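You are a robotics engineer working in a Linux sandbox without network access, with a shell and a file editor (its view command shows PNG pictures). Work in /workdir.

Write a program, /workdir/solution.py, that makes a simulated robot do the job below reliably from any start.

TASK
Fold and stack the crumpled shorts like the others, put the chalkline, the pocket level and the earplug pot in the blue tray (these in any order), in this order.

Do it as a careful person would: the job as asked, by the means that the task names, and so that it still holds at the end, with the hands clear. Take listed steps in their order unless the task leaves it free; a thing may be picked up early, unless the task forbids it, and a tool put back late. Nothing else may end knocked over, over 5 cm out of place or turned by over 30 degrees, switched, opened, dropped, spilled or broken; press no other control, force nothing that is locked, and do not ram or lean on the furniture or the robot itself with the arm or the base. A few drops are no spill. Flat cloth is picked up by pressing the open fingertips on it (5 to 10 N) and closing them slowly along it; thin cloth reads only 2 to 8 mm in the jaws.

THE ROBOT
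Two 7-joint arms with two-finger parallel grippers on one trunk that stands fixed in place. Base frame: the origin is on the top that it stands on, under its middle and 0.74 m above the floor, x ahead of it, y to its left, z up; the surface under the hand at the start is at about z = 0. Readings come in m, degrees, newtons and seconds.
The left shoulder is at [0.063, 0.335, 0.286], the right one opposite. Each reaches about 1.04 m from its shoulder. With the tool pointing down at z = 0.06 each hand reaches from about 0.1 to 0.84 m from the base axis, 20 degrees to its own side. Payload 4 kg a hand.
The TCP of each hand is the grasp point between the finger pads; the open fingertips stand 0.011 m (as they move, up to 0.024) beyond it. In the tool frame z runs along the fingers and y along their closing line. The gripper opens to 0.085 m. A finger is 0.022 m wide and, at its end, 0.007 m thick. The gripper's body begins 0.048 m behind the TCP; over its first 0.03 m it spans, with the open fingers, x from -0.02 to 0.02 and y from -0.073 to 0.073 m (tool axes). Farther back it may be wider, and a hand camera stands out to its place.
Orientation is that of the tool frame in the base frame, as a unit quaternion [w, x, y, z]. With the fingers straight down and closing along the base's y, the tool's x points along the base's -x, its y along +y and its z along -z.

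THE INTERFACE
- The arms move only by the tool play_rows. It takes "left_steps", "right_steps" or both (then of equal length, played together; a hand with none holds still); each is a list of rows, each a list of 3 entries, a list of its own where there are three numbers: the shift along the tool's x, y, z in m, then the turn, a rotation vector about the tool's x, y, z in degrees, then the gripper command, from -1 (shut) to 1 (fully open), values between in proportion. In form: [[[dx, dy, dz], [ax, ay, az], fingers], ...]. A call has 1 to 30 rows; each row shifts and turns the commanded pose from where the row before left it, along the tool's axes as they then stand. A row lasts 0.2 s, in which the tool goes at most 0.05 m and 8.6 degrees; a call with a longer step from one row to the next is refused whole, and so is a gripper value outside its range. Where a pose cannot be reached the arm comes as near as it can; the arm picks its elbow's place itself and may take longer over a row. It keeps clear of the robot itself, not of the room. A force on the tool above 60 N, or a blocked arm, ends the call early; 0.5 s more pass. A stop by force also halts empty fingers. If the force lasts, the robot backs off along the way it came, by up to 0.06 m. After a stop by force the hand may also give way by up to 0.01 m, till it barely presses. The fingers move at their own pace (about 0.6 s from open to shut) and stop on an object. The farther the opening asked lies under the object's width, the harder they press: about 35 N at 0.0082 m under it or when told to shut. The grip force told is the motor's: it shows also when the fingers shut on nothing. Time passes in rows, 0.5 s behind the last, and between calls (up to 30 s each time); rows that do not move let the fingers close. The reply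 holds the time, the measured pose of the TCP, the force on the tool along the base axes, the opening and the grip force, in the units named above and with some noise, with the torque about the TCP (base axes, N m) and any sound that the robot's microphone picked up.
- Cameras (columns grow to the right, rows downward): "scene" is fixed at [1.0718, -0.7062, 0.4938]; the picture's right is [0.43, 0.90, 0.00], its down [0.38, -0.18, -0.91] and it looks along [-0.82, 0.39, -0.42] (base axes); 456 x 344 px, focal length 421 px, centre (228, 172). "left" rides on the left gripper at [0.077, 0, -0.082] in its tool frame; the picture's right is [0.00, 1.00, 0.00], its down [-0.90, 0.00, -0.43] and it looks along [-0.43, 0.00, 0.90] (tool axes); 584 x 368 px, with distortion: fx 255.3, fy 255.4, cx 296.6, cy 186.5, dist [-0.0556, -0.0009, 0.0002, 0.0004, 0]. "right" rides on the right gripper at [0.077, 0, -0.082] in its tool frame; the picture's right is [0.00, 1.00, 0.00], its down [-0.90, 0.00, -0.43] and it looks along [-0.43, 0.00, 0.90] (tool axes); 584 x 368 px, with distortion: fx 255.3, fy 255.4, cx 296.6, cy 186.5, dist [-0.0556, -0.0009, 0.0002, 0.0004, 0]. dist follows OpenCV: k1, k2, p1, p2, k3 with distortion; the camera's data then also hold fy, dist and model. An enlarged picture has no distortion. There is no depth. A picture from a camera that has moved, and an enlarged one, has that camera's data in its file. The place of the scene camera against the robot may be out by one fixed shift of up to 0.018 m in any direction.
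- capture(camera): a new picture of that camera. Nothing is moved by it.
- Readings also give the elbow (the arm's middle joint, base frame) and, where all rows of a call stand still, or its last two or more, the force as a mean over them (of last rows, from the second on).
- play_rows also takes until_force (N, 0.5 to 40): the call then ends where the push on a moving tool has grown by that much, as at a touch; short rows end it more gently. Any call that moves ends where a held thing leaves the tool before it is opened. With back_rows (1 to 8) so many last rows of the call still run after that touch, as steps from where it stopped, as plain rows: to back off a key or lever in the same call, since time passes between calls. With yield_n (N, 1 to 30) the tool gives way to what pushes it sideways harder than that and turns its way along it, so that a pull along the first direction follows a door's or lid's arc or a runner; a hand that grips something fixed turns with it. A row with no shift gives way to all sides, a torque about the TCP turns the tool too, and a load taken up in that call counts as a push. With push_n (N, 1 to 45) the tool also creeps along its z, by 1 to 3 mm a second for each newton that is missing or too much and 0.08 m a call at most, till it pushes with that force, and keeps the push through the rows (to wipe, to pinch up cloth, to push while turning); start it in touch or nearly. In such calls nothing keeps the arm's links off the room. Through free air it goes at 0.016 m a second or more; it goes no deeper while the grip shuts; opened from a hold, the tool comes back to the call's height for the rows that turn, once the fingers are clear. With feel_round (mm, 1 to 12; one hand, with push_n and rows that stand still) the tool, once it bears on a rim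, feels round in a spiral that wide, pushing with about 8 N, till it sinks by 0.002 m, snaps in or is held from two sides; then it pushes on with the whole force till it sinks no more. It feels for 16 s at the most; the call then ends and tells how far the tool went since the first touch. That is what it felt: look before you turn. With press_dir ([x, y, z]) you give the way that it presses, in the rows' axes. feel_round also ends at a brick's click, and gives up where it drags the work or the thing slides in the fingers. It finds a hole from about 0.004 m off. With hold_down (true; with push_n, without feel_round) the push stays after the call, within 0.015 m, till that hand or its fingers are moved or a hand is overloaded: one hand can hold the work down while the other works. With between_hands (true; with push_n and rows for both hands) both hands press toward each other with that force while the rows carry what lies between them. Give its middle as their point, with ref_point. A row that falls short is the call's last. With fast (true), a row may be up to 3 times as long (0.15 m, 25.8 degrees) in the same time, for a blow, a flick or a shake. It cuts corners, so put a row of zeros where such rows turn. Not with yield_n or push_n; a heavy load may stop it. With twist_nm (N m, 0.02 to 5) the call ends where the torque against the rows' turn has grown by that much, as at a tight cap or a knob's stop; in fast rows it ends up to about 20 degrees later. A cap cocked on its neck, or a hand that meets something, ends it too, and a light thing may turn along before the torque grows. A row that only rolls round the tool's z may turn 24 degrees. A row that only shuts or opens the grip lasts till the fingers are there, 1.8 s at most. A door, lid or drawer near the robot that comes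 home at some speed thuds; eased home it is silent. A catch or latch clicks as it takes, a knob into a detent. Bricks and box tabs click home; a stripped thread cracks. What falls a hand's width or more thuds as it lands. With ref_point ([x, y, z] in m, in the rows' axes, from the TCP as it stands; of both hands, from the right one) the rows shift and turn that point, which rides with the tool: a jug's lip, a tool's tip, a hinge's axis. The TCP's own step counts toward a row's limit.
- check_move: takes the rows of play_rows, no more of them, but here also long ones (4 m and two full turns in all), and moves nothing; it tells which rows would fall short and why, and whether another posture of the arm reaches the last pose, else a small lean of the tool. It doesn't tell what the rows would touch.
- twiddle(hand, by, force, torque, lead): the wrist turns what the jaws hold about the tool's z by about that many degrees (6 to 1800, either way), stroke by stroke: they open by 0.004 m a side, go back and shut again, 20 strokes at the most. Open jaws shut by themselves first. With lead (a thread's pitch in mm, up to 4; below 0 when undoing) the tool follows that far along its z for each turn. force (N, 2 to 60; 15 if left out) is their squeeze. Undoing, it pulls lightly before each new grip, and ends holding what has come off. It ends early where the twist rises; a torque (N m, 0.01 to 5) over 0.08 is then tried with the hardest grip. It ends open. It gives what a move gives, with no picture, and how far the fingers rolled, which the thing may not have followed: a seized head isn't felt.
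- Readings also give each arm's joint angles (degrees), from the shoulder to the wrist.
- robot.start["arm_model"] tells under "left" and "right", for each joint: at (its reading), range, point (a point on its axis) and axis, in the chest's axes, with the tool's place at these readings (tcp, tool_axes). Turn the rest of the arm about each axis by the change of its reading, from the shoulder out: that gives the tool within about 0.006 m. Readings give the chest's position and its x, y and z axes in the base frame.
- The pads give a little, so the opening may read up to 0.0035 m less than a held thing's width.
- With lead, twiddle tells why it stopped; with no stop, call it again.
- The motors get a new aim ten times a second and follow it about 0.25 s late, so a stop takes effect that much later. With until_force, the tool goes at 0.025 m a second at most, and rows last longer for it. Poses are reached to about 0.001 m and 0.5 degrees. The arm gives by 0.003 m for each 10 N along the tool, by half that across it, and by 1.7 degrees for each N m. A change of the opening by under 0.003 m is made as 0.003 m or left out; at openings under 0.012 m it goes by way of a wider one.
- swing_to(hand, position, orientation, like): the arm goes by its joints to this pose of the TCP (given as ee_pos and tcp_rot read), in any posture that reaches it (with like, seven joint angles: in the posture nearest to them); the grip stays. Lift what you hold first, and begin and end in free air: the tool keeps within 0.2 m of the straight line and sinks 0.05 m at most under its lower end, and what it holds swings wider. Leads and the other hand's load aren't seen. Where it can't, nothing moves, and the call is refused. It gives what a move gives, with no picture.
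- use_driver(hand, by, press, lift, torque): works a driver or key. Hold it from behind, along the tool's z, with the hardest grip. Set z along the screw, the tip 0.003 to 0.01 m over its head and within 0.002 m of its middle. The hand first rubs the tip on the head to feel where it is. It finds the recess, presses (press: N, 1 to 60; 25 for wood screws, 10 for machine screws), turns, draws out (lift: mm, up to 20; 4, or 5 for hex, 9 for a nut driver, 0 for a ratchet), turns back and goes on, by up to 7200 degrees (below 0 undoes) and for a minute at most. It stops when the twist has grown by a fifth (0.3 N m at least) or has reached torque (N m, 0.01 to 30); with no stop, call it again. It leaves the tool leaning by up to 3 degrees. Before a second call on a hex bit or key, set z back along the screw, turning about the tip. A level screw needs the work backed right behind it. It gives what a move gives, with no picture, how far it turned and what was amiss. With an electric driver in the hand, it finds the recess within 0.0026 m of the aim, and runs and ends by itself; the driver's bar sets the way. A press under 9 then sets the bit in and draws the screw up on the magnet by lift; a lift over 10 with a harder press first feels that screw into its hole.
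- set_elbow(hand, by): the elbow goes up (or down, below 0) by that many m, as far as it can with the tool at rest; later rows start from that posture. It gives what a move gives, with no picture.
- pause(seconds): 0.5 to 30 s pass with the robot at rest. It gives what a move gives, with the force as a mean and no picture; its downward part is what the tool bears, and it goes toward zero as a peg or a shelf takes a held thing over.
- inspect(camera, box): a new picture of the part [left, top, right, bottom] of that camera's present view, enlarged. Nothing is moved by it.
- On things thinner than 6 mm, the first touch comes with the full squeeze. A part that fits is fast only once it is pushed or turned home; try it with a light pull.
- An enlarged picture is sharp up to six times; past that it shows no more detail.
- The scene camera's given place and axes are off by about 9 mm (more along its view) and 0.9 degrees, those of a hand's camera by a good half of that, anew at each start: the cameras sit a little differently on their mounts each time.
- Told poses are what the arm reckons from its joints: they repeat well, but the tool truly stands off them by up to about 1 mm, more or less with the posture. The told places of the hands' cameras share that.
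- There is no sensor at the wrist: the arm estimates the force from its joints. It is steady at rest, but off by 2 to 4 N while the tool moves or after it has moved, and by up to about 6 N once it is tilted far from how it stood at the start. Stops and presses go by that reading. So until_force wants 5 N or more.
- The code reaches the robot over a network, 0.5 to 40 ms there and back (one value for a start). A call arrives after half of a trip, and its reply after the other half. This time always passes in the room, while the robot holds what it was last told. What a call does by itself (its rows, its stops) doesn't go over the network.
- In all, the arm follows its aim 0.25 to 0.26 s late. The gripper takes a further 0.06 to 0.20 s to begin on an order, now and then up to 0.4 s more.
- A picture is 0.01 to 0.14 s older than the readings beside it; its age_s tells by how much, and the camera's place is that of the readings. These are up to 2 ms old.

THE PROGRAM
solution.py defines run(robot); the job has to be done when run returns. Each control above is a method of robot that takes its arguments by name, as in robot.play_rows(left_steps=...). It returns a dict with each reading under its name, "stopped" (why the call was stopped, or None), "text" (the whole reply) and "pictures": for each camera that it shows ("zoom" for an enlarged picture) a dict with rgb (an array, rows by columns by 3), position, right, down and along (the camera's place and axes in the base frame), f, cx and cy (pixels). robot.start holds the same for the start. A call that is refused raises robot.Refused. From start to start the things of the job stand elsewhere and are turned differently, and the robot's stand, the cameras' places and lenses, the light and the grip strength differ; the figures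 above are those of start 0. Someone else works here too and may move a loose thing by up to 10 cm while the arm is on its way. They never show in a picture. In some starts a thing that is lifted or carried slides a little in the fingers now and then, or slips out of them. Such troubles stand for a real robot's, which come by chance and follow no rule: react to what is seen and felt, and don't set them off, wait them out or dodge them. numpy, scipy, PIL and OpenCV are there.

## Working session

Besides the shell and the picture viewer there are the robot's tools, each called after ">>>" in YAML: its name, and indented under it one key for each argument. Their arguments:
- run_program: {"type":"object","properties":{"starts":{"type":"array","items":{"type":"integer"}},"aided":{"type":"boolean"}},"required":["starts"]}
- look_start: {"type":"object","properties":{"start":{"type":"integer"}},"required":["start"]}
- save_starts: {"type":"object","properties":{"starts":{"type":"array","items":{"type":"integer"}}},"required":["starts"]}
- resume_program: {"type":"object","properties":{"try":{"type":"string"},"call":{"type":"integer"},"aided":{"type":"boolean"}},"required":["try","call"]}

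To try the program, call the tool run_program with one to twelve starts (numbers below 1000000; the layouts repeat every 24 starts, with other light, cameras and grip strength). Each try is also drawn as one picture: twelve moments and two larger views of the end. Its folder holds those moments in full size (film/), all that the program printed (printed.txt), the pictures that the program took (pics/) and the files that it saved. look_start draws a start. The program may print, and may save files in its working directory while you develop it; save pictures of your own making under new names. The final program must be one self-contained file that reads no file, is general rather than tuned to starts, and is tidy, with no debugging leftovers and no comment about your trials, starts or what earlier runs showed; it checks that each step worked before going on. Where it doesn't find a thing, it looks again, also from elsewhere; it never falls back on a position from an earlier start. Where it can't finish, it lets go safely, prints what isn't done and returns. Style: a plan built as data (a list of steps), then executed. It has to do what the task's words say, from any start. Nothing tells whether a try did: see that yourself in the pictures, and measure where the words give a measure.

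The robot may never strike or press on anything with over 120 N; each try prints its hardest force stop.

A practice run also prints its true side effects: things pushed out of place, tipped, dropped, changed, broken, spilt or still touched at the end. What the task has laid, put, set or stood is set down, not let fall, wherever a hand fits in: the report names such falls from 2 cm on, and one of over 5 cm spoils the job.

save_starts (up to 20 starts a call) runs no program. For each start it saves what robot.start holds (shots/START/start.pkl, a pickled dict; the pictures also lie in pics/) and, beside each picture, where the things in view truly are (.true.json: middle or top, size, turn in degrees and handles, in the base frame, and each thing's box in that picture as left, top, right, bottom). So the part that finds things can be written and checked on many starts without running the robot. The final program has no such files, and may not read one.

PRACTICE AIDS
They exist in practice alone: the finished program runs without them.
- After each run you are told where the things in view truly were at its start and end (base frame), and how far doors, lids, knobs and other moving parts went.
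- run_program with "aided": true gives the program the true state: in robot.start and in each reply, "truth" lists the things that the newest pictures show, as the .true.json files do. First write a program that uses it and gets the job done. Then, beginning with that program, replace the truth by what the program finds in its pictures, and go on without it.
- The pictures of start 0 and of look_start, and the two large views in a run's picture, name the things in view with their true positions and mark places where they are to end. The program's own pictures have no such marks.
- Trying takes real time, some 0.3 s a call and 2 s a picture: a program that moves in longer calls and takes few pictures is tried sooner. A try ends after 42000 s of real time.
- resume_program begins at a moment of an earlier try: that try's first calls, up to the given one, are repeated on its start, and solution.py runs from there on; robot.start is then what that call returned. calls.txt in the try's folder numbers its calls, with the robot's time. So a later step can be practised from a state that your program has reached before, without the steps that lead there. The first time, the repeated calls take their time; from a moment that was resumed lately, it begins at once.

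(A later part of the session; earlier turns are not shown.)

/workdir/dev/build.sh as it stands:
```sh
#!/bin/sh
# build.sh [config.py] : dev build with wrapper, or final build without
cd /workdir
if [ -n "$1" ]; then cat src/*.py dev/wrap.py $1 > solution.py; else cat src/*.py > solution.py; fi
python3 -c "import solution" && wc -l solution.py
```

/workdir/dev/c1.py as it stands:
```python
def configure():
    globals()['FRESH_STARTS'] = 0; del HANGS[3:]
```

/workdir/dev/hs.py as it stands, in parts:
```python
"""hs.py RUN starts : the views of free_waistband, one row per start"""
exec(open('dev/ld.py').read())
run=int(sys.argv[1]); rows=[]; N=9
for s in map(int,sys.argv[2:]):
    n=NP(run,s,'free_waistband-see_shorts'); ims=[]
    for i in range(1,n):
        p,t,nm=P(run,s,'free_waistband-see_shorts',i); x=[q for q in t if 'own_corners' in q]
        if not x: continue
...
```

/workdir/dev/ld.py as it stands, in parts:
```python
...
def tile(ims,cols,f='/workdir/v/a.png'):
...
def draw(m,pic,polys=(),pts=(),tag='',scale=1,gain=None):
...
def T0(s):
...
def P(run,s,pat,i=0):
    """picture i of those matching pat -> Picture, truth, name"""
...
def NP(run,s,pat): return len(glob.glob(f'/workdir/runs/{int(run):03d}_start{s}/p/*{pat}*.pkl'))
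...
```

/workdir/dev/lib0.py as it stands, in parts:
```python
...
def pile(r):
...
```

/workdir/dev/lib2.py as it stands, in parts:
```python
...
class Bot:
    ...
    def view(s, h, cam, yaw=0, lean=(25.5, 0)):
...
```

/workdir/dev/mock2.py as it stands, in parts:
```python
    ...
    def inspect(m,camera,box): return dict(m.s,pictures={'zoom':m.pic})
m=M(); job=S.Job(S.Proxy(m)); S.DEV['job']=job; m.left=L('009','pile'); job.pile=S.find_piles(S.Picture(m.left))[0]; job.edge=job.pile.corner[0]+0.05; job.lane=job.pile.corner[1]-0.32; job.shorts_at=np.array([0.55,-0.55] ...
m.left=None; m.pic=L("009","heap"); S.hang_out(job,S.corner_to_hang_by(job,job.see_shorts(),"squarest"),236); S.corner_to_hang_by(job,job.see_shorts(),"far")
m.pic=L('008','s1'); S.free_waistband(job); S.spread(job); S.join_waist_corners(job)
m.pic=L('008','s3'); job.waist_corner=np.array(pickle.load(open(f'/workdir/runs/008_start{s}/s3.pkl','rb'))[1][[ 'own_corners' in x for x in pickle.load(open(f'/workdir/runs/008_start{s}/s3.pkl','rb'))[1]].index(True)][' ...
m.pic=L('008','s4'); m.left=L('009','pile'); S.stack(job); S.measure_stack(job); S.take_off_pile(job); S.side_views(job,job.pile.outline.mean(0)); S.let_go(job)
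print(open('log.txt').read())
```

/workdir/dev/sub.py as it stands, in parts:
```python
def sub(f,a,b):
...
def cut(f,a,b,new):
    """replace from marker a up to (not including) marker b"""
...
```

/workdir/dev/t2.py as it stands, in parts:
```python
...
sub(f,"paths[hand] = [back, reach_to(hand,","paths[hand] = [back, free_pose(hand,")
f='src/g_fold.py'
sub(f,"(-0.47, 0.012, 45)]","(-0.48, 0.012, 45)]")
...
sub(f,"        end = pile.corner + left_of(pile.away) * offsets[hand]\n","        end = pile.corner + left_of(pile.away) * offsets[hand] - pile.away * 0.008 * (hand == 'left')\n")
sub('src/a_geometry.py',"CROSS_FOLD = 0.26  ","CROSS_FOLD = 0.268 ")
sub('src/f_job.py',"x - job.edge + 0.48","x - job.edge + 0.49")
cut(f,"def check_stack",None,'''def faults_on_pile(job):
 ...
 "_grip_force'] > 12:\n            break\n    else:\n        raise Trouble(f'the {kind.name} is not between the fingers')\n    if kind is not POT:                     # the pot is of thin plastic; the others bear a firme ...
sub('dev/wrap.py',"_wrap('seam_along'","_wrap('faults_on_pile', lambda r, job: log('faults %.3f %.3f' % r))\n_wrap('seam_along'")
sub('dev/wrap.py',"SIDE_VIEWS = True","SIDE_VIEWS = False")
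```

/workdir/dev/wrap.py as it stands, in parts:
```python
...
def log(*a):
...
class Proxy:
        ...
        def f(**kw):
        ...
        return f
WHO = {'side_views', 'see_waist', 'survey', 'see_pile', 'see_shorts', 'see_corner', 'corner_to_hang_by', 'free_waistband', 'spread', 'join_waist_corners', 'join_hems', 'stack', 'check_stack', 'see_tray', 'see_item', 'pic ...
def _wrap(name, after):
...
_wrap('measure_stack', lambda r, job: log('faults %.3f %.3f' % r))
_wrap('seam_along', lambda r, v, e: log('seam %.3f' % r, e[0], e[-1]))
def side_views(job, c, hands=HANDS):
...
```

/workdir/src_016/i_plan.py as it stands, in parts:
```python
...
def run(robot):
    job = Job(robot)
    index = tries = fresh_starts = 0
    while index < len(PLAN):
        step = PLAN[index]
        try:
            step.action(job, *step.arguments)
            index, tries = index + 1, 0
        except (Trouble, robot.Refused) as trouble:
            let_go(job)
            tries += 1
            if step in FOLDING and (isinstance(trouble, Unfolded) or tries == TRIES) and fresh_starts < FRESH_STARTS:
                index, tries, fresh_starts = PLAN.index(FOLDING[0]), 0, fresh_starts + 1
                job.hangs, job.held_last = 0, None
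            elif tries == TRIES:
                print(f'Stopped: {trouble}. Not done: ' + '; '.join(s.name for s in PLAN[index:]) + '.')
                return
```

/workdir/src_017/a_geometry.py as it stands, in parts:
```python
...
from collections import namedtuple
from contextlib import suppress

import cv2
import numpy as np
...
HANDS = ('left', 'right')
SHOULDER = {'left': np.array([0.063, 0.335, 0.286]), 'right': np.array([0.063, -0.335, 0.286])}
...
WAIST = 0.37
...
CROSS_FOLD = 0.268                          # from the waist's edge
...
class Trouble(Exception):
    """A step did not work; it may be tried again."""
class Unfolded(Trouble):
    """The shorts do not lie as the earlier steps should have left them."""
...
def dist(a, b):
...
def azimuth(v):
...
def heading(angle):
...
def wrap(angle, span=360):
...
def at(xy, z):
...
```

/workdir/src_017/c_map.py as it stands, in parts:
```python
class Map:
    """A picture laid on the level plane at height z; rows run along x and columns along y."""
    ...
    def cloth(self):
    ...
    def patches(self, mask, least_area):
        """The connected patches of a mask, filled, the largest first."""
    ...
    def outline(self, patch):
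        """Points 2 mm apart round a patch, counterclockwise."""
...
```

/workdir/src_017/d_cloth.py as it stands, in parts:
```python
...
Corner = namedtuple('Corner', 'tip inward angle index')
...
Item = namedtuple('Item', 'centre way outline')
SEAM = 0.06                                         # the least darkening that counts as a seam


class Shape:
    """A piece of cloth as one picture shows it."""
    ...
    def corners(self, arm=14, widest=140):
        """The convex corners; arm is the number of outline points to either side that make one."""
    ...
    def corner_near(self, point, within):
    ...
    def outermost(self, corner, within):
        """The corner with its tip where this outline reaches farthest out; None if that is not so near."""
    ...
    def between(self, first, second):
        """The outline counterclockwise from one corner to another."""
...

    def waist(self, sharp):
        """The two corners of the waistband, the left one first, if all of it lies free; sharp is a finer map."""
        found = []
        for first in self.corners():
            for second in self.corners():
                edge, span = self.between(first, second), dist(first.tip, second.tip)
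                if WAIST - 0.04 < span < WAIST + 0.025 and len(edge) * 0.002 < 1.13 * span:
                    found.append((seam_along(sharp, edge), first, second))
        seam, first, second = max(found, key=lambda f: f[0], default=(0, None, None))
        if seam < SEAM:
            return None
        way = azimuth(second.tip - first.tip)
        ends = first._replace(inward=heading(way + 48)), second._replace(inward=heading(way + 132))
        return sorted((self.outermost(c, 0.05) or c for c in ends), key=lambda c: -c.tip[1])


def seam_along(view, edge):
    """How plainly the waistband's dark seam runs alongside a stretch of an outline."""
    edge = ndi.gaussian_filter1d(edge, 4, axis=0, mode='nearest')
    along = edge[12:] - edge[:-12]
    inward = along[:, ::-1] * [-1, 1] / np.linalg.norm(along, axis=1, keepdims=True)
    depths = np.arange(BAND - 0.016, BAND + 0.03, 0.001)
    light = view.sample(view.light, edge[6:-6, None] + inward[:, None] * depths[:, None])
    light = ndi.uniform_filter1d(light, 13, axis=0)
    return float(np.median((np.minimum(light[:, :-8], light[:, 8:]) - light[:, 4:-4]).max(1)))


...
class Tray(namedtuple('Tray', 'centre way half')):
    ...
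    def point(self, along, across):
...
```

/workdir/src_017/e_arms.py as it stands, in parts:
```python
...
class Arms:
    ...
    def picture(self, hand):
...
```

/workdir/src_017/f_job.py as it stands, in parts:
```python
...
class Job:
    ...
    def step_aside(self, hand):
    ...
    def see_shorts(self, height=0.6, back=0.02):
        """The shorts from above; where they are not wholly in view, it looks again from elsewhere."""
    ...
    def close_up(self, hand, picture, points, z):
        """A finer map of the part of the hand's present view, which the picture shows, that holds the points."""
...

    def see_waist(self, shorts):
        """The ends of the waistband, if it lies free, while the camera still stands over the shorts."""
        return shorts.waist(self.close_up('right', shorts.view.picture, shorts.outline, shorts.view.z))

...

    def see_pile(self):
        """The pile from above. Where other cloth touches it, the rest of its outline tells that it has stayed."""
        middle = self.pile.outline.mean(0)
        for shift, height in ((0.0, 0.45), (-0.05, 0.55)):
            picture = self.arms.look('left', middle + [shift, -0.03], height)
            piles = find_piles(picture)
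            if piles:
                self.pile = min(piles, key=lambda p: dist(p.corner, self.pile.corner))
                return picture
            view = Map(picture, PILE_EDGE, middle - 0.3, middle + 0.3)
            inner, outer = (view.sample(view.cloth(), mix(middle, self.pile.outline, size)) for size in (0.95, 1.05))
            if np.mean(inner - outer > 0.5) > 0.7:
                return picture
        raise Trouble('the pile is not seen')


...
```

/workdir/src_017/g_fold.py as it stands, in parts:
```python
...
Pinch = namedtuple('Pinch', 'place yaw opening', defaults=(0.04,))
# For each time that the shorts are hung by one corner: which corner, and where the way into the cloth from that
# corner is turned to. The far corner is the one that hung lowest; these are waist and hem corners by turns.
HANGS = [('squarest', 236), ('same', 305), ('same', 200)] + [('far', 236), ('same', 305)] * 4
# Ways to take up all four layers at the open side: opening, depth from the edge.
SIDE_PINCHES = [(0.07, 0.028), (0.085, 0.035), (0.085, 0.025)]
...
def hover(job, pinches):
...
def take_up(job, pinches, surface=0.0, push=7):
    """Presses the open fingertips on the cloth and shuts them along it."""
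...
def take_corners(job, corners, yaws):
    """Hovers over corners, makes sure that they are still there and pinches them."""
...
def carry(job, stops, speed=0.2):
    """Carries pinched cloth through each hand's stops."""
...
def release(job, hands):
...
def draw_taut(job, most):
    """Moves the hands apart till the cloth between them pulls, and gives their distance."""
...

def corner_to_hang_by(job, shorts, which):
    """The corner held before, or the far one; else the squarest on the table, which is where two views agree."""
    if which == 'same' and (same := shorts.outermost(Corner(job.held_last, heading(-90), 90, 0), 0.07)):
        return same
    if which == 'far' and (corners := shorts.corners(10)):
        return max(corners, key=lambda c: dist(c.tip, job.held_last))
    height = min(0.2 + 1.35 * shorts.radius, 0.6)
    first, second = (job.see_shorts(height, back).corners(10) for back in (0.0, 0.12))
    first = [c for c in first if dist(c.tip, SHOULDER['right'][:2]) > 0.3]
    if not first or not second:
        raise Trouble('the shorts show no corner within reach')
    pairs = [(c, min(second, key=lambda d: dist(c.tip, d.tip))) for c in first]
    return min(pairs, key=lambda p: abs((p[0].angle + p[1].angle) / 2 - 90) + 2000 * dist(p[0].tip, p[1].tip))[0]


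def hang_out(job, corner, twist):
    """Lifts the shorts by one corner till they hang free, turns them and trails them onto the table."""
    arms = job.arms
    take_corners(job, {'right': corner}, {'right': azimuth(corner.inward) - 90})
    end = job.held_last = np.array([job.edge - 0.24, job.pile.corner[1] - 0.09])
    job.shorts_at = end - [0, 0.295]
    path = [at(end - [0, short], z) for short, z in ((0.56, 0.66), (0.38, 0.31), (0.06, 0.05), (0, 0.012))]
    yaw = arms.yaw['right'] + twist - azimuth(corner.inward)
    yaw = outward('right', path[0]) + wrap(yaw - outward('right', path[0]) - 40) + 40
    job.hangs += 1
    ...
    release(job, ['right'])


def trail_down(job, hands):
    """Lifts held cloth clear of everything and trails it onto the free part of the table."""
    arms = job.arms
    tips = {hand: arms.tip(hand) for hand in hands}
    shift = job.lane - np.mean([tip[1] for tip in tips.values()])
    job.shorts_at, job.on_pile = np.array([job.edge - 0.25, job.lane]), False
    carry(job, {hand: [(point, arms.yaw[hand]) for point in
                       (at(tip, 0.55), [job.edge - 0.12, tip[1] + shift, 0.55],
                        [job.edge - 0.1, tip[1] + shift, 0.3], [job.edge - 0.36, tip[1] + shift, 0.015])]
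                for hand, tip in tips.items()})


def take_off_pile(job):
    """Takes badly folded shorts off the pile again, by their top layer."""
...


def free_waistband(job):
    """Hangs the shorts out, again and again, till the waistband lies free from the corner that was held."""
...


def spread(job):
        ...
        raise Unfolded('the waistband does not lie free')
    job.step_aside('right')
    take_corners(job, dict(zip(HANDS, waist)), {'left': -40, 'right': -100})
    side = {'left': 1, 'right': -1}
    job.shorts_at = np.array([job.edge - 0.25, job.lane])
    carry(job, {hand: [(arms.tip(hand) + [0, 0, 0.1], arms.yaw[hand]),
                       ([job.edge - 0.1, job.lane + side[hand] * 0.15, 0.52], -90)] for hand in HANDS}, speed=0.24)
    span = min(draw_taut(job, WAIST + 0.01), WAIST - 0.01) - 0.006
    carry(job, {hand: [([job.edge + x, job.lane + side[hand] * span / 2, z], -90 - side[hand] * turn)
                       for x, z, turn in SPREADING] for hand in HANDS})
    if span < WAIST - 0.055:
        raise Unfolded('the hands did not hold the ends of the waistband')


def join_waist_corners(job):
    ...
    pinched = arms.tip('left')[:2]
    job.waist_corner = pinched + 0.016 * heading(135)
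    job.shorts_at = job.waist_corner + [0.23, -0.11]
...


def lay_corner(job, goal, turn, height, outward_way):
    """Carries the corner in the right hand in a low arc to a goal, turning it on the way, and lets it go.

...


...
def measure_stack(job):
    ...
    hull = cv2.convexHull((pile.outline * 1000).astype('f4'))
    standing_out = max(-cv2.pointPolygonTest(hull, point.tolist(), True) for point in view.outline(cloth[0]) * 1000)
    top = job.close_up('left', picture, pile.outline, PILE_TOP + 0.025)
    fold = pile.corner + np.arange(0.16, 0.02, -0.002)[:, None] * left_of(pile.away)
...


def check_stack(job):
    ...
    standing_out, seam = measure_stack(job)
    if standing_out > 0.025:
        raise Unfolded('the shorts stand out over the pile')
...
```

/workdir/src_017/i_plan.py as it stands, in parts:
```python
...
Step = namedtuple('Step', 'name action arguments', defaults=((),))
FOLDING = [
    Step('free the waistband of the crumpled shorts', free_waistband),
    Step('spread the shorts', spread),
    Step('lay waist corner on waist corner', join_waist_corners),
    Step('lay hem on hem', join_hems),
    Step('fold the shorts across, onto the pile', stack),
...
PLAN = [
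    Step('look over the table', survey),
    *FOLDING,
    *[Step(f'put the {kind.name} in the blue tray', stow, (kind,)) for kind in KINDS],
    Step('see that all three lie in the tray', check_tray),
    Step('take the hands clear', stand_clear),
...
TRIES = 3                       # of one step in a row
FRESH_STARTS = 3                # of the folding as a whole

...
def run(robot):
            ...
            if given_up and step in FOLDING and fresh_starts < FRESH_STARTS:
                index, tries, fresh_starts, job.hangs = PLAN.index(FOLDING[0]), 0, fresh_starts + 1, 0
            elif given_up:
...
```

View /workdir/v/a.png

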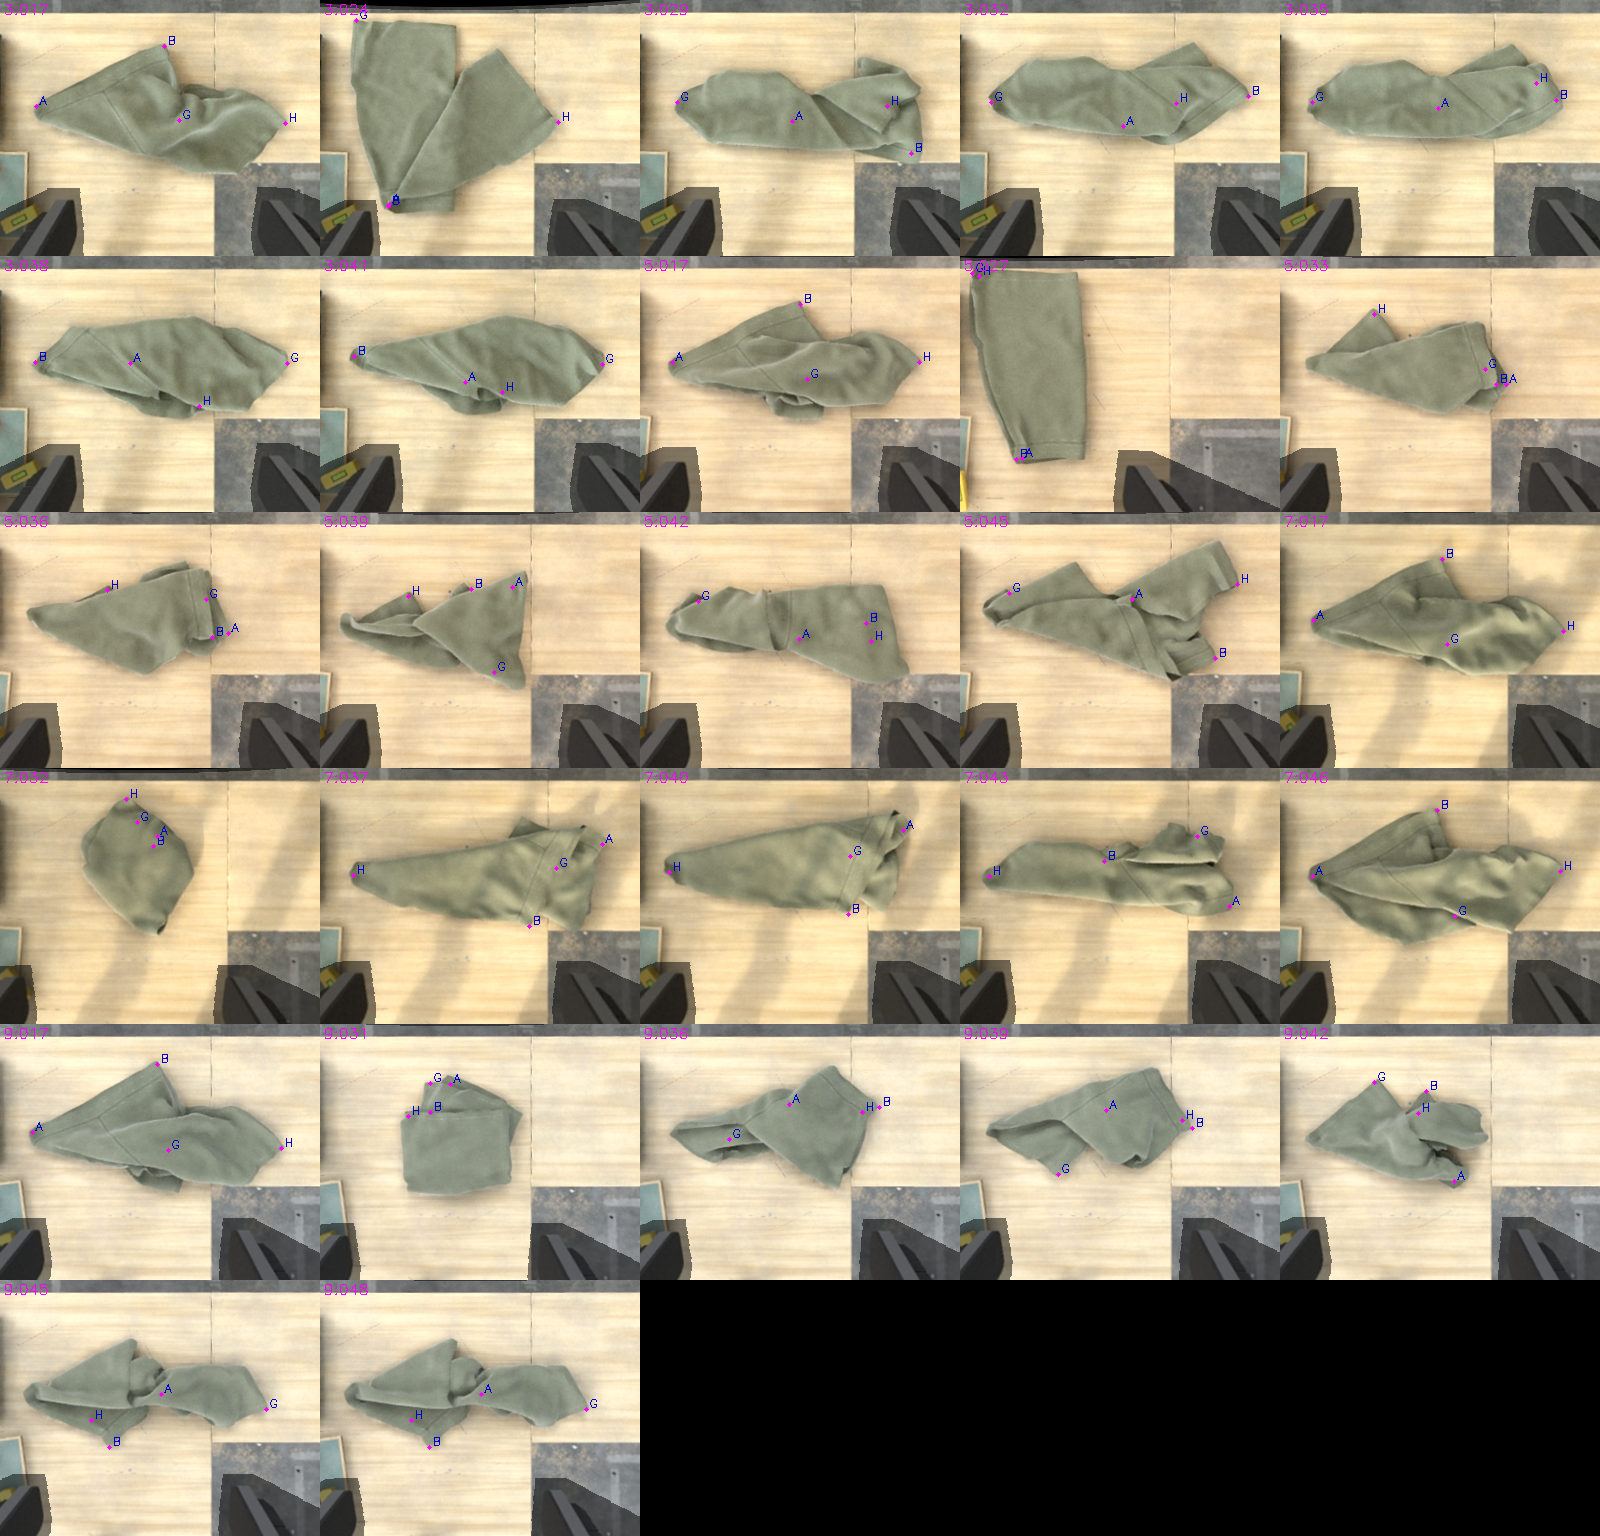

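```bash
cd /workdir; cat > /tmp/h.py <<'E'
exec(open('dev/ld.py').read())
import re
ims=[]; stats=[]
for s in (1,3,5,7,9,13,16):
    fs=sorted(glob.glob(f'runs/017_start{s}/p/*free_waistband-see_shorts.pkl')); last=None
    for i in range(len(fs)):
        p,t,nm=P(17,s,'free_waistband-see_shorts',i); k=int(nm[:3])
        if not NP(17,s,'%03d_right_free_waistband-see_waist'%(k+1)): continue
        z,_,_=P(17,s,'%03d_right_free_waistband-see_waist'%(k+1))
        o=np.array([q for q in t if 'own_corners' in q][0]['own_corners'])
        if last is not None and np.abs(o-last).max()<0.005: continue
        last=o; py=T0(s)['pile']['centre'][1]
        m=Map(p,0.006,np.array([0.1,py-1.1]),np.array([0.78,py-0.16])); sh=Shape(m,m.patches(m.cloth(),0.02)[0])
        sharp=Map(z,0.006,sh.outline.min(0),sh.outline.max(0),0.001); out=[]
        for c in sh.corners(10):
            run=np.roll(sh.outline,-c.index,0); sc=seam_along(sharp,run[:40]),seam_along(sharp,run[-40:])
            d=np.linalg.norm(o[:,:2]-c.tip,axis=1); tag='GHBA'[d.argmin()] if d.min()<0.025 else '-'
            if max(sc)>0.05 or tag in 'AB': out.append('%s(%d %.2f %.2f)'%(tag,c.angle,*sc))
        print(s,k,*out)
E
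python3 /tmp/h.py; grep -h "raised\|!!" runs/017_start{1,3,5,9,13,16}/log.txt | grep '!!' | cut -c7- | sort | uniq -c
```

```text
1 12 -(114 0.23 0.01) -(131 0.03 0.17) B(126 0.01 0.01) A(98 0.01 0.01)
1 17 B(95 0.12 0.02) A(120 0.02 0.13)
1 24 B(93 0.03 0.02) -(110 0.10 0.01) -(113 0.05 0.26) -(101 0.55 0.17)
1 29 -(126 0.09 0.02) B(115 0.03 0.13)
1 32 -(126 0.14 0.01) B(114 0.03 0.13)
1 35 -(118 0.15 0.01) B(72 0.03 0.07)
1 38 B(119 0.00 0.02)
1 41 -(88 0.04 0.12) -(125 0.09 0.02) B(109 0.01 0.05) -(123 0.02 0.13)
1 44
1 47 G(116 0.07 0.03) H(103 0.08 0.03)
1 50 B(43 0.21 0.01) A(123 0.01 0.02)
3 12 A(103 0.00 0.01) -(130 0.04 0.34) -(121 0.09 0.02) B(122 0.02 0.02)
3 17 B(99 0.11 0.02) A(117 0.01 0.15)
3 24 -(102 0.02 0.22) B(119 0.11 0.03)
3 29 -(114 0.01 0.19) -(110 -0.00 0.07) -(82 0.01 0.12)
3 32 B(105 0.01 0.19) -(112 0.05 0.02)
3 35 B(120 0.02 0.18) -(118 0.13 0.02)
3 38 B(90 0.03 0.13)
3 41 B(127 0.02 0.06) B(111 0.02 0.10)
3 44 B(123 0.02 0.16)
3 47 B(78 0.02 0.08) A(83 0.15 0.15)
3 50 A(99 0.23 0.02) B(103 0.03 0.19)
5 12 A(108 0.01 0.01) -(110 0.06 0.03) -(126 0.04 0.27) -(116 0.08 0.02) B(122 0.01 0.00)
5 17 -(103 0.04 0.42) B(103 0.14 0.01) A(111 0.02 0.14)
5 27 -(100 0.02 0.13) B(113 0.14 0.04)
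5 33 -(117 0.07 0.03) A(111 0.04 0.04) -(126 0.01 0.17)
5 36 -(131 0.03 0.12) A(113 0.11 0.02) -(127 0.02 0.09)
5 39 B(92 0.01 0.01) H(100 0.13 0.04) -(117 0.23 0.03)
5 42
5 45 B(113 0.01 0.20) H(122 0.05 0.01) -(119 0.02 0.15)
5 48 -(134 0.01 0.13) H(80 0.10 0.04) B(82 0.10 0.04)
5 51 -(127 0.02 0.11)
5 54 A(116 0.19 0.01)
7 12 A(99 0.01 0.01) -(117 0.26 0.05) -(120 0.07 0.03) B(126 0.02 -0.00)
7 17 B(102 0.12 0.02) A(127 0.04 0.14)
7 32
7 37 A(103 0.17 0.08) -(92 0.00 0.10) B(98 0.02 -0.00)
7 40 B(103 0.03 -0.00) -(107 0.08 0.01) A(116 0.01 0.22)
7 43 A(131 -0.01 0.12) -(134 0.35 0.09) H(110 0.17 0.04) -(123 0.07 0.05)
7 46 B(89 0.08 0.04) A(120 0.02 0.11)
9 12 A(98 0.01 0.01) -(112 0.20 0.02) -(133 0.09 0.31) B(126 0.01 0.01)
9 17 -(104 0.01 0.24) B(92 0.14 0.01) A(117 0.03 0.16)
9 31 A(120 0.11 0.02) G(98 0.02 0.06)
9 36 B(96 0.15 0.02) -(110 0.02 0.11)
9 39 B(95 0.14 0.02) -(121 0.02 0.15) -(91 0.03 0.10)
9 42 -(98 0.07 0.02) B(91 0.01 0.01) A(118 0.01 0.23)
9 45 -(79 0.15 0.01) -(133 0.03 0.05) -(117 0.08 0.40) B(95 0.13 0.07)
13 12 A(101 0.01 0.01) -(115 0.10 0.03) -(132 0.04 0.28) B(125 0.00 -0.00)
13 17 -(104 0.01 0.38) B(95 0.13 0.01) A(119 0.02 0.14)
13 32 -(107 0.11 0.02) -(127 0.02 0.11)
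13 37 A(94 0.10 0.02) B(100 0.02 0.16)
13 40 B(95 0.02 0.10)
13 43 B(107 0.01 0.03)
13 46 B(80 0.03 0.04)
13 49 -(123 0.00 0.08) H(101 0.01 0.10)
13 52 -(101 0.11 0.05) -(95 0.08 0.03)
13 55 -(91 0.07 0.01) -(127 0.14 0.01)
13 58 H(119 0.01 0.07) B(82 0.02 0.20)
16 12 A(100 0.01 0.00) B(129 0.01 0.00)
16 17 A(96 0.15 0.02)
16 20 A(96 0.01 0.02)
16 23 B(119 0.00 0.01) A(64 0.03 0.01)
16 26 -(132 0.01 0.18) -(108 0.04 0.10) A(89 0.01 0.07)
16 29 -(117 0.09 0.12)
16 32 B(100 0.01 0.01) A(82 0.02 0.01)
16 35
16 49 -(94 0.41 0.00) -(99 0.03 0.19)
16 52
16 55 -(129 0.01 0.35) H(100 0.09 0.01) -(74 0.14 0.02)
16 58 B(98 0.05 -0.01) -(94 0.00 0.07)
16 61 -(126 0.12 0.05) A(79 0.01 0.02)
16 64 H(125 0.10 0.12) -(120 0.05 0.33)
16 67 -(111 -0.02 0.08)
16 70 B(98 0.09 0.01) A(70 0.01 0.05)
      6 !! Trouble a corner of the shorts is no longer where it was seen
      2 !! Trouble forced
     15 !! Trouble the waistband does not come free
      2 !! Unfolded forced
      1 !! Unfolded the shorts do not lie folded lengthwise
      1 !! Unfolded the shorts stand out over the pile
      1 !! Unfolded the waistband does not lie free
```

```bash
cd /workdir; tail -14 runs/017_start3/log.txt | cut -c1-210; cat > /tmp/h.py <<'E'
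exec(open('dev/ld.py').read())
ims=[]
for s,ks in ((3,(44,47,50)),(1,(50,)),(13,(37,58)),(5,(48,54)),(16,(58,70))):
    for k in ks:
        p,t,nm=P(17,s,'%03d_right'%k); o=np.array([q for q in t if 'own_corners' in q][0]['own_corners']); py=T0(s)['pile']['centre'][1]
        m=Map(p,0.006,np.array([0.12,py-0.95]),np.array([0.76,py-0.15]),0.0025)
        ims.append(draw(m,p,[],[(q,'GHBA'[k]) for k,q in enumerate(o)],f'{s}:{nm[:3]}',1.0))
tile(ims,5)
E
python3 /tmp/h.py
```

```text
378.2 took [('r', [0.46, -0.753, 0.002], 14, 0.0019, 28.9)] [(0.04, 14)]
386.7 carried [('r', [0.493, -0.146, 0.007], 146, 0.0019, 28.6)] [[15.3, 43.8, -11.9]]
397.3 050_right_free_waistband-see_shorts #181 [[0.368, -0.644, 0.012], [0.503, -0.456, 0.001], [0.49, -0.136, 0.015], [0.596, -0.397, 0.008]] [0.542, -0.291, 0.005] 0.056
397.3 seam 0.017 [ 0.441 -0.721] [ 0.608 -0.408]
397.3 !! Trouble the waistband does not come free
397.3 == free the waistband of the crumpled shorts #182
398.3 052_right_free_waistband-see_shorts #184 [[0.368, -0.644, 0.012], [0.503, -0.456, 0.001], [0.49, -0.136, 0.015], [0.596, -0.397, 0.008]] [0.542, -0.291, 0.005] 0.056
398.3 seam 0.016 [ 0.446 -0.72 ] [ 0.608 -0.409]
398.3 !! Trouble the waistband does not come free
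398.3 == free the waistband of the crumpled shorts #185
399.2 054_right_free_waistband-see_shorts #187 [[0.368, -0.644, 0.012], [0.503, -0.456, 0.001], [0.49, -0.136, 0.015], [0.596, -0.397, 0.008]] [0.542, -0.291, 0.005] 0.056
399.2 seam 0.016 [ 0.441 -0.722] [ 0.607 -0.41 ]
399.2 !! Trouble the waistband does not come free
399.2 end, real 5013 s
```

View /workdir/v/a.png

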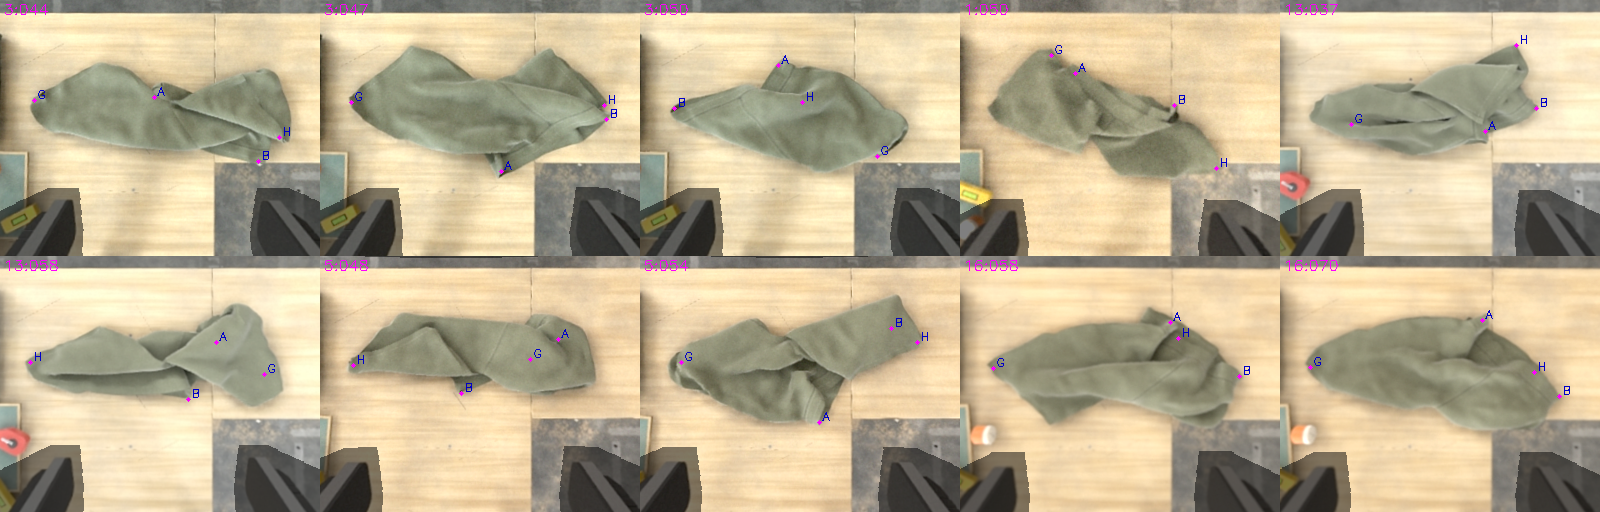

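```bash
cd /workdir; grep -h " span " runs/01[567]_*/log.txt | awk '{print $3}' | sort | uniq -c | tr '\n' ';'; echo; cat > /tmp/ed.py <<'E'
exec(open('/workdir/dev/sub.py').read())
sub('d_cloth.py',"SEAM = 0.06                                         # the least darkening that counts as a seam\n",
"SEAM, SHADOW = 0.06, 0.25                           # a seam darkens the cloth by something between these\n")
cut('d_cloth.py',"    def waist(self, sharp):","def seam_along(",'''    def band_ends(self, sharp):
        """The corners that the waistband's seam runs from, and those that it runs to, going counterclockwise."""
        runs = [(corner, np.roll(self.outline, -corner.index, 0)) for corner in self.corners(10)]
        return [[corner for corner, run in runs if 1.3 * SEAM < seam_along(sharp, run[part]) < SHADOW]
                for part in (slice(40), slice(-40, None))]

    def free_band(self, sharp):
        """The two corners of the waistband, if all of it lies free and straight."""
        found = []
        for first in self.corners():
            for second in self.corners():
                edge, span = self.between(first, second), dist(first.tip, second.tip)
                if WAIST - 0.04 < span < WAIST + 0.025 and len(edge) * 0.002 < 1.13 * span:
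                    found.append((seam_along(sharp, edge), first, second))
        seam, first, second = max(found, key=lambda f: f[0], default=(0, None, None))
        if seam < SEAM:
            return None
        way = azimuth(second.tip - first.tip)
        ends = first._replace(inward=heading(way + 48)), second._replace(inward=heading(way + 132))
        return [self.outermost(corner, 0.05) or corner for corner in ends]

    def waist(self, sharp):
        """The likely corners of the waistband, the left one first, or None; sharp is a finer map."""
        loose = [ends for ends in product(*self.band_ends(sharp)) if 0.24 < dist(ends[0].tip, ends[1].tip) < WAIST]
        ends = self.free_band(sharp) or min(loose, key=lambda e: len(self.between(*e)), default=None)
        return ends and sorted(ends, key=lambda corner: -corner.tip[1])


''')
sub('a_geometry.py',"from contextlib import suppress\n","from contextlib import suppress\nfrom itertools import product\n")
cut('f_job.py',"    def see_waist(self, shorts):","    def see_pile(",'''    def see_seams(self, shorts):
        """A finer map of the shorts, while the camera still stands over them."""
        return self.close_up('right', shorts.view.picture, shorts.outline, shorts.view.z)

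    def see_corner(self, hand, corner):
        """The corner once more, from where the hand hovers over it; None if it is not there."""
        shapes = self.shapes(self.arms.picture(hand), 0.005, corner.tip, 0.14)
        found = (shape.outermost(corner, 0.022) or shape.corner_near(corner.tip, 0.025) for shape in shapes)
        return next(filter(None, found), None)

''')
cut('g_fold.py',"# For each time that the shorts are hung","# Ways to take up all four",'''# For each time that the shorts are hung by one corner: which corner, and where the way into the cloth from that
# corner is turned to. The first is right for a corner that sticks out of a heap.
HANGS = [('squarest', 236), ('same', 305), ('same', 90)] + [('band', 236), ('band', 236), ('same', 340)] * 6
''')
cut('g_fold.py',"def corner_to_hang_by(","def hang_out(",'''def squarest_corner(job, shorts):
    """The squarest corner that lies on the table, which is where two views agree."""
    height = min(0.2 + 1.35 * shorts.radius, 0.6)
    first, second = (job.see_shorts(height, back).corners(10) for back in (0.0, 0.12))
    if not first or not second:
        raise Trouble('the shorts show no corner')
    pairs = [(c, min(second, key=lambda d: dist(c.tip, d.tip))) for c in first]
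    return min(pairs, key=lambda p: abs((p[0].angle + p[1].angle) / 2 - 90) + 2000 * dist(p[0].tip, p[1].tip))[0]


def corner_to_hang_by(job, shorts, sharp, which):
    """The corner held before; or another one of the waistband, else the one that hung lowest; or the squarest."""
    if which == 'same' and (same := shorts.outermost(Corner(job.held_last, heading(-90), 90, 0), 0.07)):
        return same
    if which != 'squarest':
        starts, ends = shorts.band_ends(sharp)
        others = [c for c in starts + ends if dist(c.tip, job.held_last) > 0.07] or shorts.corners(10)
        if others:
            return max(others, key=lambda c: dist(c.tip, job.held_last))
    return squarest_corner(job, shorts)


''')
cut('g_fold.py',"def trail_down(","def take_off_pile(",'''def trail_down(job, hands):
    """Lifts held cloth clear of everything and trails it onto the free part of the table."""
    arms = job.arms
    tips = {hand: arms.tip(hand) for hand in hands}
    shift = job.lane - np.mean([tip[1] for tip in tips.values()])
    job.shorts_at, job.waist_corner, job.on_pile = np.array([job.edge - 0.25, job.lane]), None, False
    way = [(job.edge - 0.04, 0.55), (job.edge - 0.04, 0.42), (job.edge - 0.44, 0.015)]
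    carry(job, {hand: [(point, arms.yaw[hand]) for point in (at(tip, 0.55), *([x, tip[1] + shift, z] for x, z in way))]
                for hand, tip in tips.items()})


''')
cut('g_fold.py',"def free_waistband(job):","    job.step_aside('right')\n    take_corners(job, dict(zip(HANDS, waist))",'''def open_waist(job):
    """Turns the upper half of the folded waistband back, by its top layer."""
    corner = job.see_shorts().corner_near(job.waist_corner, 0.06)
    if corner:
        pinches = {'right': Pinch(corner.tip + 0.04 * heading(-50), 45, 0.03)}
        hover(job, pinches)
        take_up(job, pinches, surface=0.006, push=5)
        lay_corner(job, corner.tip + [0.03, 0.04 - WAIST], -90, 0.1, heading(-135))
    job.waist_corner = None


def undo_folds(job):
    """Undoes the folds, if there are any, of an attempt that went wrong."""
    if job.on_pile:
        take_off_pile(job)
    elif job.waist_corner is not None:
        open_waist(job)


def see_waist(job):
    """The shorts, a finer map of them, and the corners of the waistband if both hands can take them."""
    shorts = job.see_shorts()
    sharp = job.see_seams(shorts)
    waist = shorts.waist(sharp) if job.hangs else None
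    if waist and (dist(waist[0].tip, SHOULDER['left'][:2]) > 0.83 or waist[0].tip[1] - waist[1].tip[1] < 0.15):
        waist = None
    return shorts, sharp, waist


def free_waistband(job):
    """Hangs the shorts out, again and again, till both ends of the waistband can be pinched."""
    while True:
        shorts, sharp, job.waist = see_waist(job)
        if job.waist:
            return
        if job.hangs == len(HANGS):
            raise Trouble('the waistband does not come free')
        which, twist = HANGS[job.hangs]
        hang_out(job, corner_to_hang_by(job, shorts, sharp, which), twist)


def spread(job):
    """Hangs the shorts by both waist corners and draws them flat over the table's edge. The hands hold on."""
    arms = job.arms
    waist, job.waist = job.waist or see_waist(job)[2], None
    if not waist:
        raise Unfolded('the waistband does not lie free')
''')
sub('g_fold.py',"{'left': -40, 'right': -100})","{'left': -70, 'right': -80})")
sub('g_fold.py',"""    span = min(draw_taut(job, WAIST + 0.01), WAIST - 0.01) - 0.006
""","""    taut = draw_taut(job, WAIST + 0.01)
    span = min(taut, WAIST - 0.01) - 0.006
""")
sub('g_fold.py',"    if span < WAIST - 0.055:\n","    if not WAIST - 0.055 < taut < WAIST + 0.005:\n")
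cut('g_fold.py',"    job.waist_corner = pinched + 0.016","def lay_corner(",'''    job.shorts_at = pinched + [0.22, -0.1]
    release(job, ['left'])
    job.step_aside('left')
    lay_corner(job, pinched - [0.004, 0.016], 90, 0.1, heading(135))
    job.waist_corner = pinched + 0.016 * heading(135)


''')
sub('g_fold.py',"""        return
    job.step_aside('right')
    job.see_pile()
""","""        return
    if job.waist_corner is None:
        raise Unfolded('the lengthwise fold has come undone')
    job.step_aside('right')
    job.see_pile()
""")
sub('g_fold.py',"""    standing_out = max(-cv2.pointPolygonTest(hull, point.tolist(), True) for point in view.outline(cloth[0]) * 1000)
""","""    outline = view.outline(cloth[0])
    sides = outline[(pile.corner - outline) @ pile.away < CROSS_FOLD - 0.025]       # the seam tells of the waist's edge
    standing_out = max(-cv2.pointPolygonTest(hull, point.tolist(), True) for point in sides * 1000)
""")
sub('g_fold.py',"standing_out > 0.025","standing_out > 0.028")
sub('i_plan.py',"FOLDING = [\n","FOLDING = [\n    Step('undo folds that went wrong', undo_folds),\n")
sub('i_plan.py',"index, tries, fresh_starts, job.hangs = PLAN.index(FOLDING[0]), 0, fresh_starts + 1, 0","index, tries, fresh_starts = PLAN.index(FOLDING[0]), 0, fresh_starts + 1")
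sub('i_plan.py',"FRESH_STARTS = 3 ","FRESH_STARTS = 5 ")
sub('dev/wrap.py',"'see_waist', 'survey'","'see_seams', 'open_waist', 'squarest_corner', 'survey'")
sub('dev/wrap.py',"_wrap('seam_along', lambda r, v, e: log('seam %.3f' % r, e[0], e[-1]))","_wrap('see_waist', lambda r, job: log('waist', r[2] and [(c.tip, round(azimuth(c.inward))) for c in r[2]], 'strict' * bool(r[2] and r[0].free_band(r[1]))))")
E
python3 /tmp/ed.py && awk 'length>120{print FILENAME": "FNR}' src/*.py
cat > /tmp/h.py <<'E'
exec(open('dev/ld.py').read())
for run,ss in ((17,(1,3,5,7,9,13,16,2,11,15,18,23)),(16,(28,45,46,42,27,24,38,40,41,30,44))):
  for s in ss:
    fs=sorted(glob.glob(f'runs/0{run}_start{s}/p/*free_waistband-see_shorts.pkl')); last=None; out=[]
    for i in range(1,len(fs)):
        p,t,nm=P(run,s,'free_waistband-see_shorts',i); k=int(nm[:3])
        if not NP(run,s,'%03d_right_free_waistband-see_waist'%(k+1)): continue
        z,_,_=P(run,s,'%03d_right_free_waistband-see_waist'%(k+1))
        o=np.array([q for q in t if 'own_corners' in q][0]['own_corners'])
        if last is not None and np.abs(o-last).max()<0.005: continue
        last=o; py=T0(s)['pile']['centre'][1]
        m=Map(p,0.006,np.array([0.1,py-1.1]),np.array([0.78,py-0.16])); sh=Shape(m,m.patches(m.cloth(),0.02)[0])
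        sharp=Map(z,0.006,sh.outline.min(0),sh.outline.max(0),0.001)
        tag=lambda c:(lambda d:'GHBA'[d.argmin()] if d.min()<0.03 else '-')(np.linalg.norm(o[:,:2]-c.tip,axis=1))
        w=sh.waist(sharp); held=np.array([0.49,py-0.24]); a,b=sh.band_ends(sharp)
        oth=[c for c in a+b if dist(c.tip,held)>0.07] or sh.corners(10)
        out.append(f"{k}:"+('['+''.join(map(tag,w))+('!' if sh.free_band(sharp) else '')+' %.2f]'%dist(w[0].tip,SHOULDER['left'][:2]) if w else tag(max(oth,key=lambda c:dist(c.tip,held)))))
    print(s,*out)
E
python3 /tmp/h.py
```

```text
      1 0.328;      2 0.331;      1 0.333;      2 0.335;      4 0.336;      6 0.337;      1 0.338;      2 0.339;      1 0.340;      1 0.342;      2 0.343;      1 0.344;      4 0.345;      2 0.346;      2 0.347;      1 0.348;      2 0.349;
1 17:[AB! 0.57] 24:[-- 0.70] 29:- 32:- 35:- 38:H 41:[-- 0.93] 44:- 47:- 50:B
3 17:[AB! 0.64] 24:- 29:B 32:B 35:B 38:G 41:G 44:B 47:[AB 0.87] 50:[BA 0.62]
5 17:[AB! 0.50] 27:- 33:- 36:A 39:H 42:- 45:B 48:[B- 0.65] 51:- 54:A
7 17:[AB! 0.48] 32:- 37:A 40:A 43:A 46:[AB! 0.49]
9 17:[AB! 0.63] 31:A 36:B 39:B 42:A 45:-
13 17:[AB! 0.50] 32:- 37:B 40:B 43:H 46:- 49:- 52:- 55:- 58:B
16 17:- 20:A 23:- 26:- 29:- 32:- 35:- 49:G 52:G 55:H 58:B 61:- 64:H 67:G 70:B
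2 17:[AB! 0.50]
11 17:[AB! 0.71]
15 17:[AB! 0.50]
18 17:[AB! 0.63]
23 17:[AB! 0.50]
28 17:[AB! 0.71]
45 17:[AB! 0.57]
46 17:[AB! 0.64]
42 17:[AB! 0.63]
27 17:[AB! 0.63]
24 17:[AB! 0.56]
38 17:[AB! 0.50]
40 17:[AB! 0.50]
41 17:[AB! 0.50]
30 17:[AB! 0.50]
44 17:[AB! 0.50]
```

```bash
cd /workdir; python3 - <<'E'
s=open('dev/mock2.py').read()
s=s.replace('S.corner_to_hang_by(job,job.see_shorts(),"squarest"),236); S.corner_to_hang_by(job,job.see_shorts(),"far")','S.corner_to_hang_by(job,job.see_shorts(),None,"squarest"),236); S.corner_to_hang_by(job,*S.see_waist(job)[:2],"band")')
s=s.replace("m.pic=L('008','s4'); m.left","m.pic=L('008','s4'); wc=job.waist_corner; S.undo_folds(job); job.waist_corner=wc; m.left")
open('dev/mock2.py','w').write(s)
E
dev/build.sh dev/c1.py; python3 dev/mock2.py 14 2>&1 | cut -c1-130 | tail -22; dev/build.sh; rm -rf src_018; cp -r src src_018; python3 -m pyflakes solution.py 2>&1 | head
```

```text
1429 solution.py
Traceback (most recent call last):
  File "/workdir/dev/mock2.py", line 24, in <module>
    m.pic=L('008','s1'); S.free_waistband(job); S.spread(job); S.join_waist_corners(job)
                                                ~~~~~~~~^^^^^
  File "/workdir/solution.py", line 934, in spread
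    raise Unfolded('the hands did not hold the ends of the waistband')
solution.Unfolded: the hands did not hold the ends of the waistband
1348 solution.py
python3.13: No module named pyflakes
```

```bash
cd /workdir; sed -i 's/^m=M(); job/S.draw_taut=lambda j,m:0.345\nm=M(); job/' dev/mock2.py; dev/build.sh dev/c1.py; python3 dev/mock2.py 14 2>&1 | cut -c1-130 | tail -16; dev/build.sh; python3 - <<'E'
import ast,re
s=open('/workdir/solution.py').read(); t=ast.parse(s)
names=set()
for n in ast.walk(t):
    if isinstance(n,(ast.FunctionDef,ast.ClassDef)): names.add(n.name)
for n in t.body:
    if isinstance(n,ast.Assign):
        for x in ast.walk(n):
            if isinstance(x,ast.Name) and isinstance(x.ctx,ast.Store): names.add(x.id)
print('unused:',[k for k in names if len(re.findall(r'\b'+k+r'\b',s))<2])
E
```

```text
1429 solution.py
 46.1 carried [('l', [0.242, -0.002, 0.012], -135, 0.005, 30), ('r', [0.242, -0.341, 0.012], -45, 0.005, 30)] [[15.4, 22.4, -23.6]
 52.5 carried [('r', [0.238, -0.018, 0.017], 45, 0.005, 30)] [[-43.8, 38.9, -86.3]]
 57.1 hems [(array([0.696, 0.04 ]), -146), (array([ 0.662, -0.2  ]), 127), (array([ 0.353, -0.456]), 77)]
 62.9 stroked, hem was 0.242
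 66.8 took [('r', [0.357, -0.444, 0.007], -13, 0.005, 30)] [(0.04, -13)]
 70.7 carried [('r', [0.688, 0.048, 0.017], -52, 0.005, 30)] [[-43.8, 38.9, -86.3]]
 79.2 took [('r', [0.265, -0.027, 0.014], 45, 0.005, 30)] [(0.03, 45)]
 82.1 carried [('r', [0.269, -0.326, 0.017], -45, 0.005, 30)] [[-43.8, 38.9, -86.3]]
 86.7 half -5.9 [ 0.492 -0.191] [0.523 0.065] area 0.112
 90.6 took [('r', [0.494, -0.171, 0.009], -96, 0.005, 30), ('l', [0.521, 0.037, 0.004], -96, 0.005, 30)] [(0.05, -96), (0.07, -96)
 94.5 carried [('l', [0.384, 0.378, 0.342], -90, 0.005, 30), ('r', [0.392, 0.168, 0.342], -90, 0.005, 30)] [[15.4, 22.4, -23.6], [
 97.8 carried [('l', [0.649, 0.379, 0.048], -90, 0.005, 30), ('r', [0.657, 0.169, 0.048], -90, 0.005, 30)] [[15.4, 22.4, -23.6], [
101.1 faults -0.004 0.065
104.8 took [('r', [0.612, 0.21, 0.05], -90, 0.005, 30)] [(0.05, -90)]
113.8 carried [('r', [0.282, -0.171, 0.015], -90, 0.005, 30)] [[-43.8, 38.9, -86.3]]

1348 solution.py
unused: []
```

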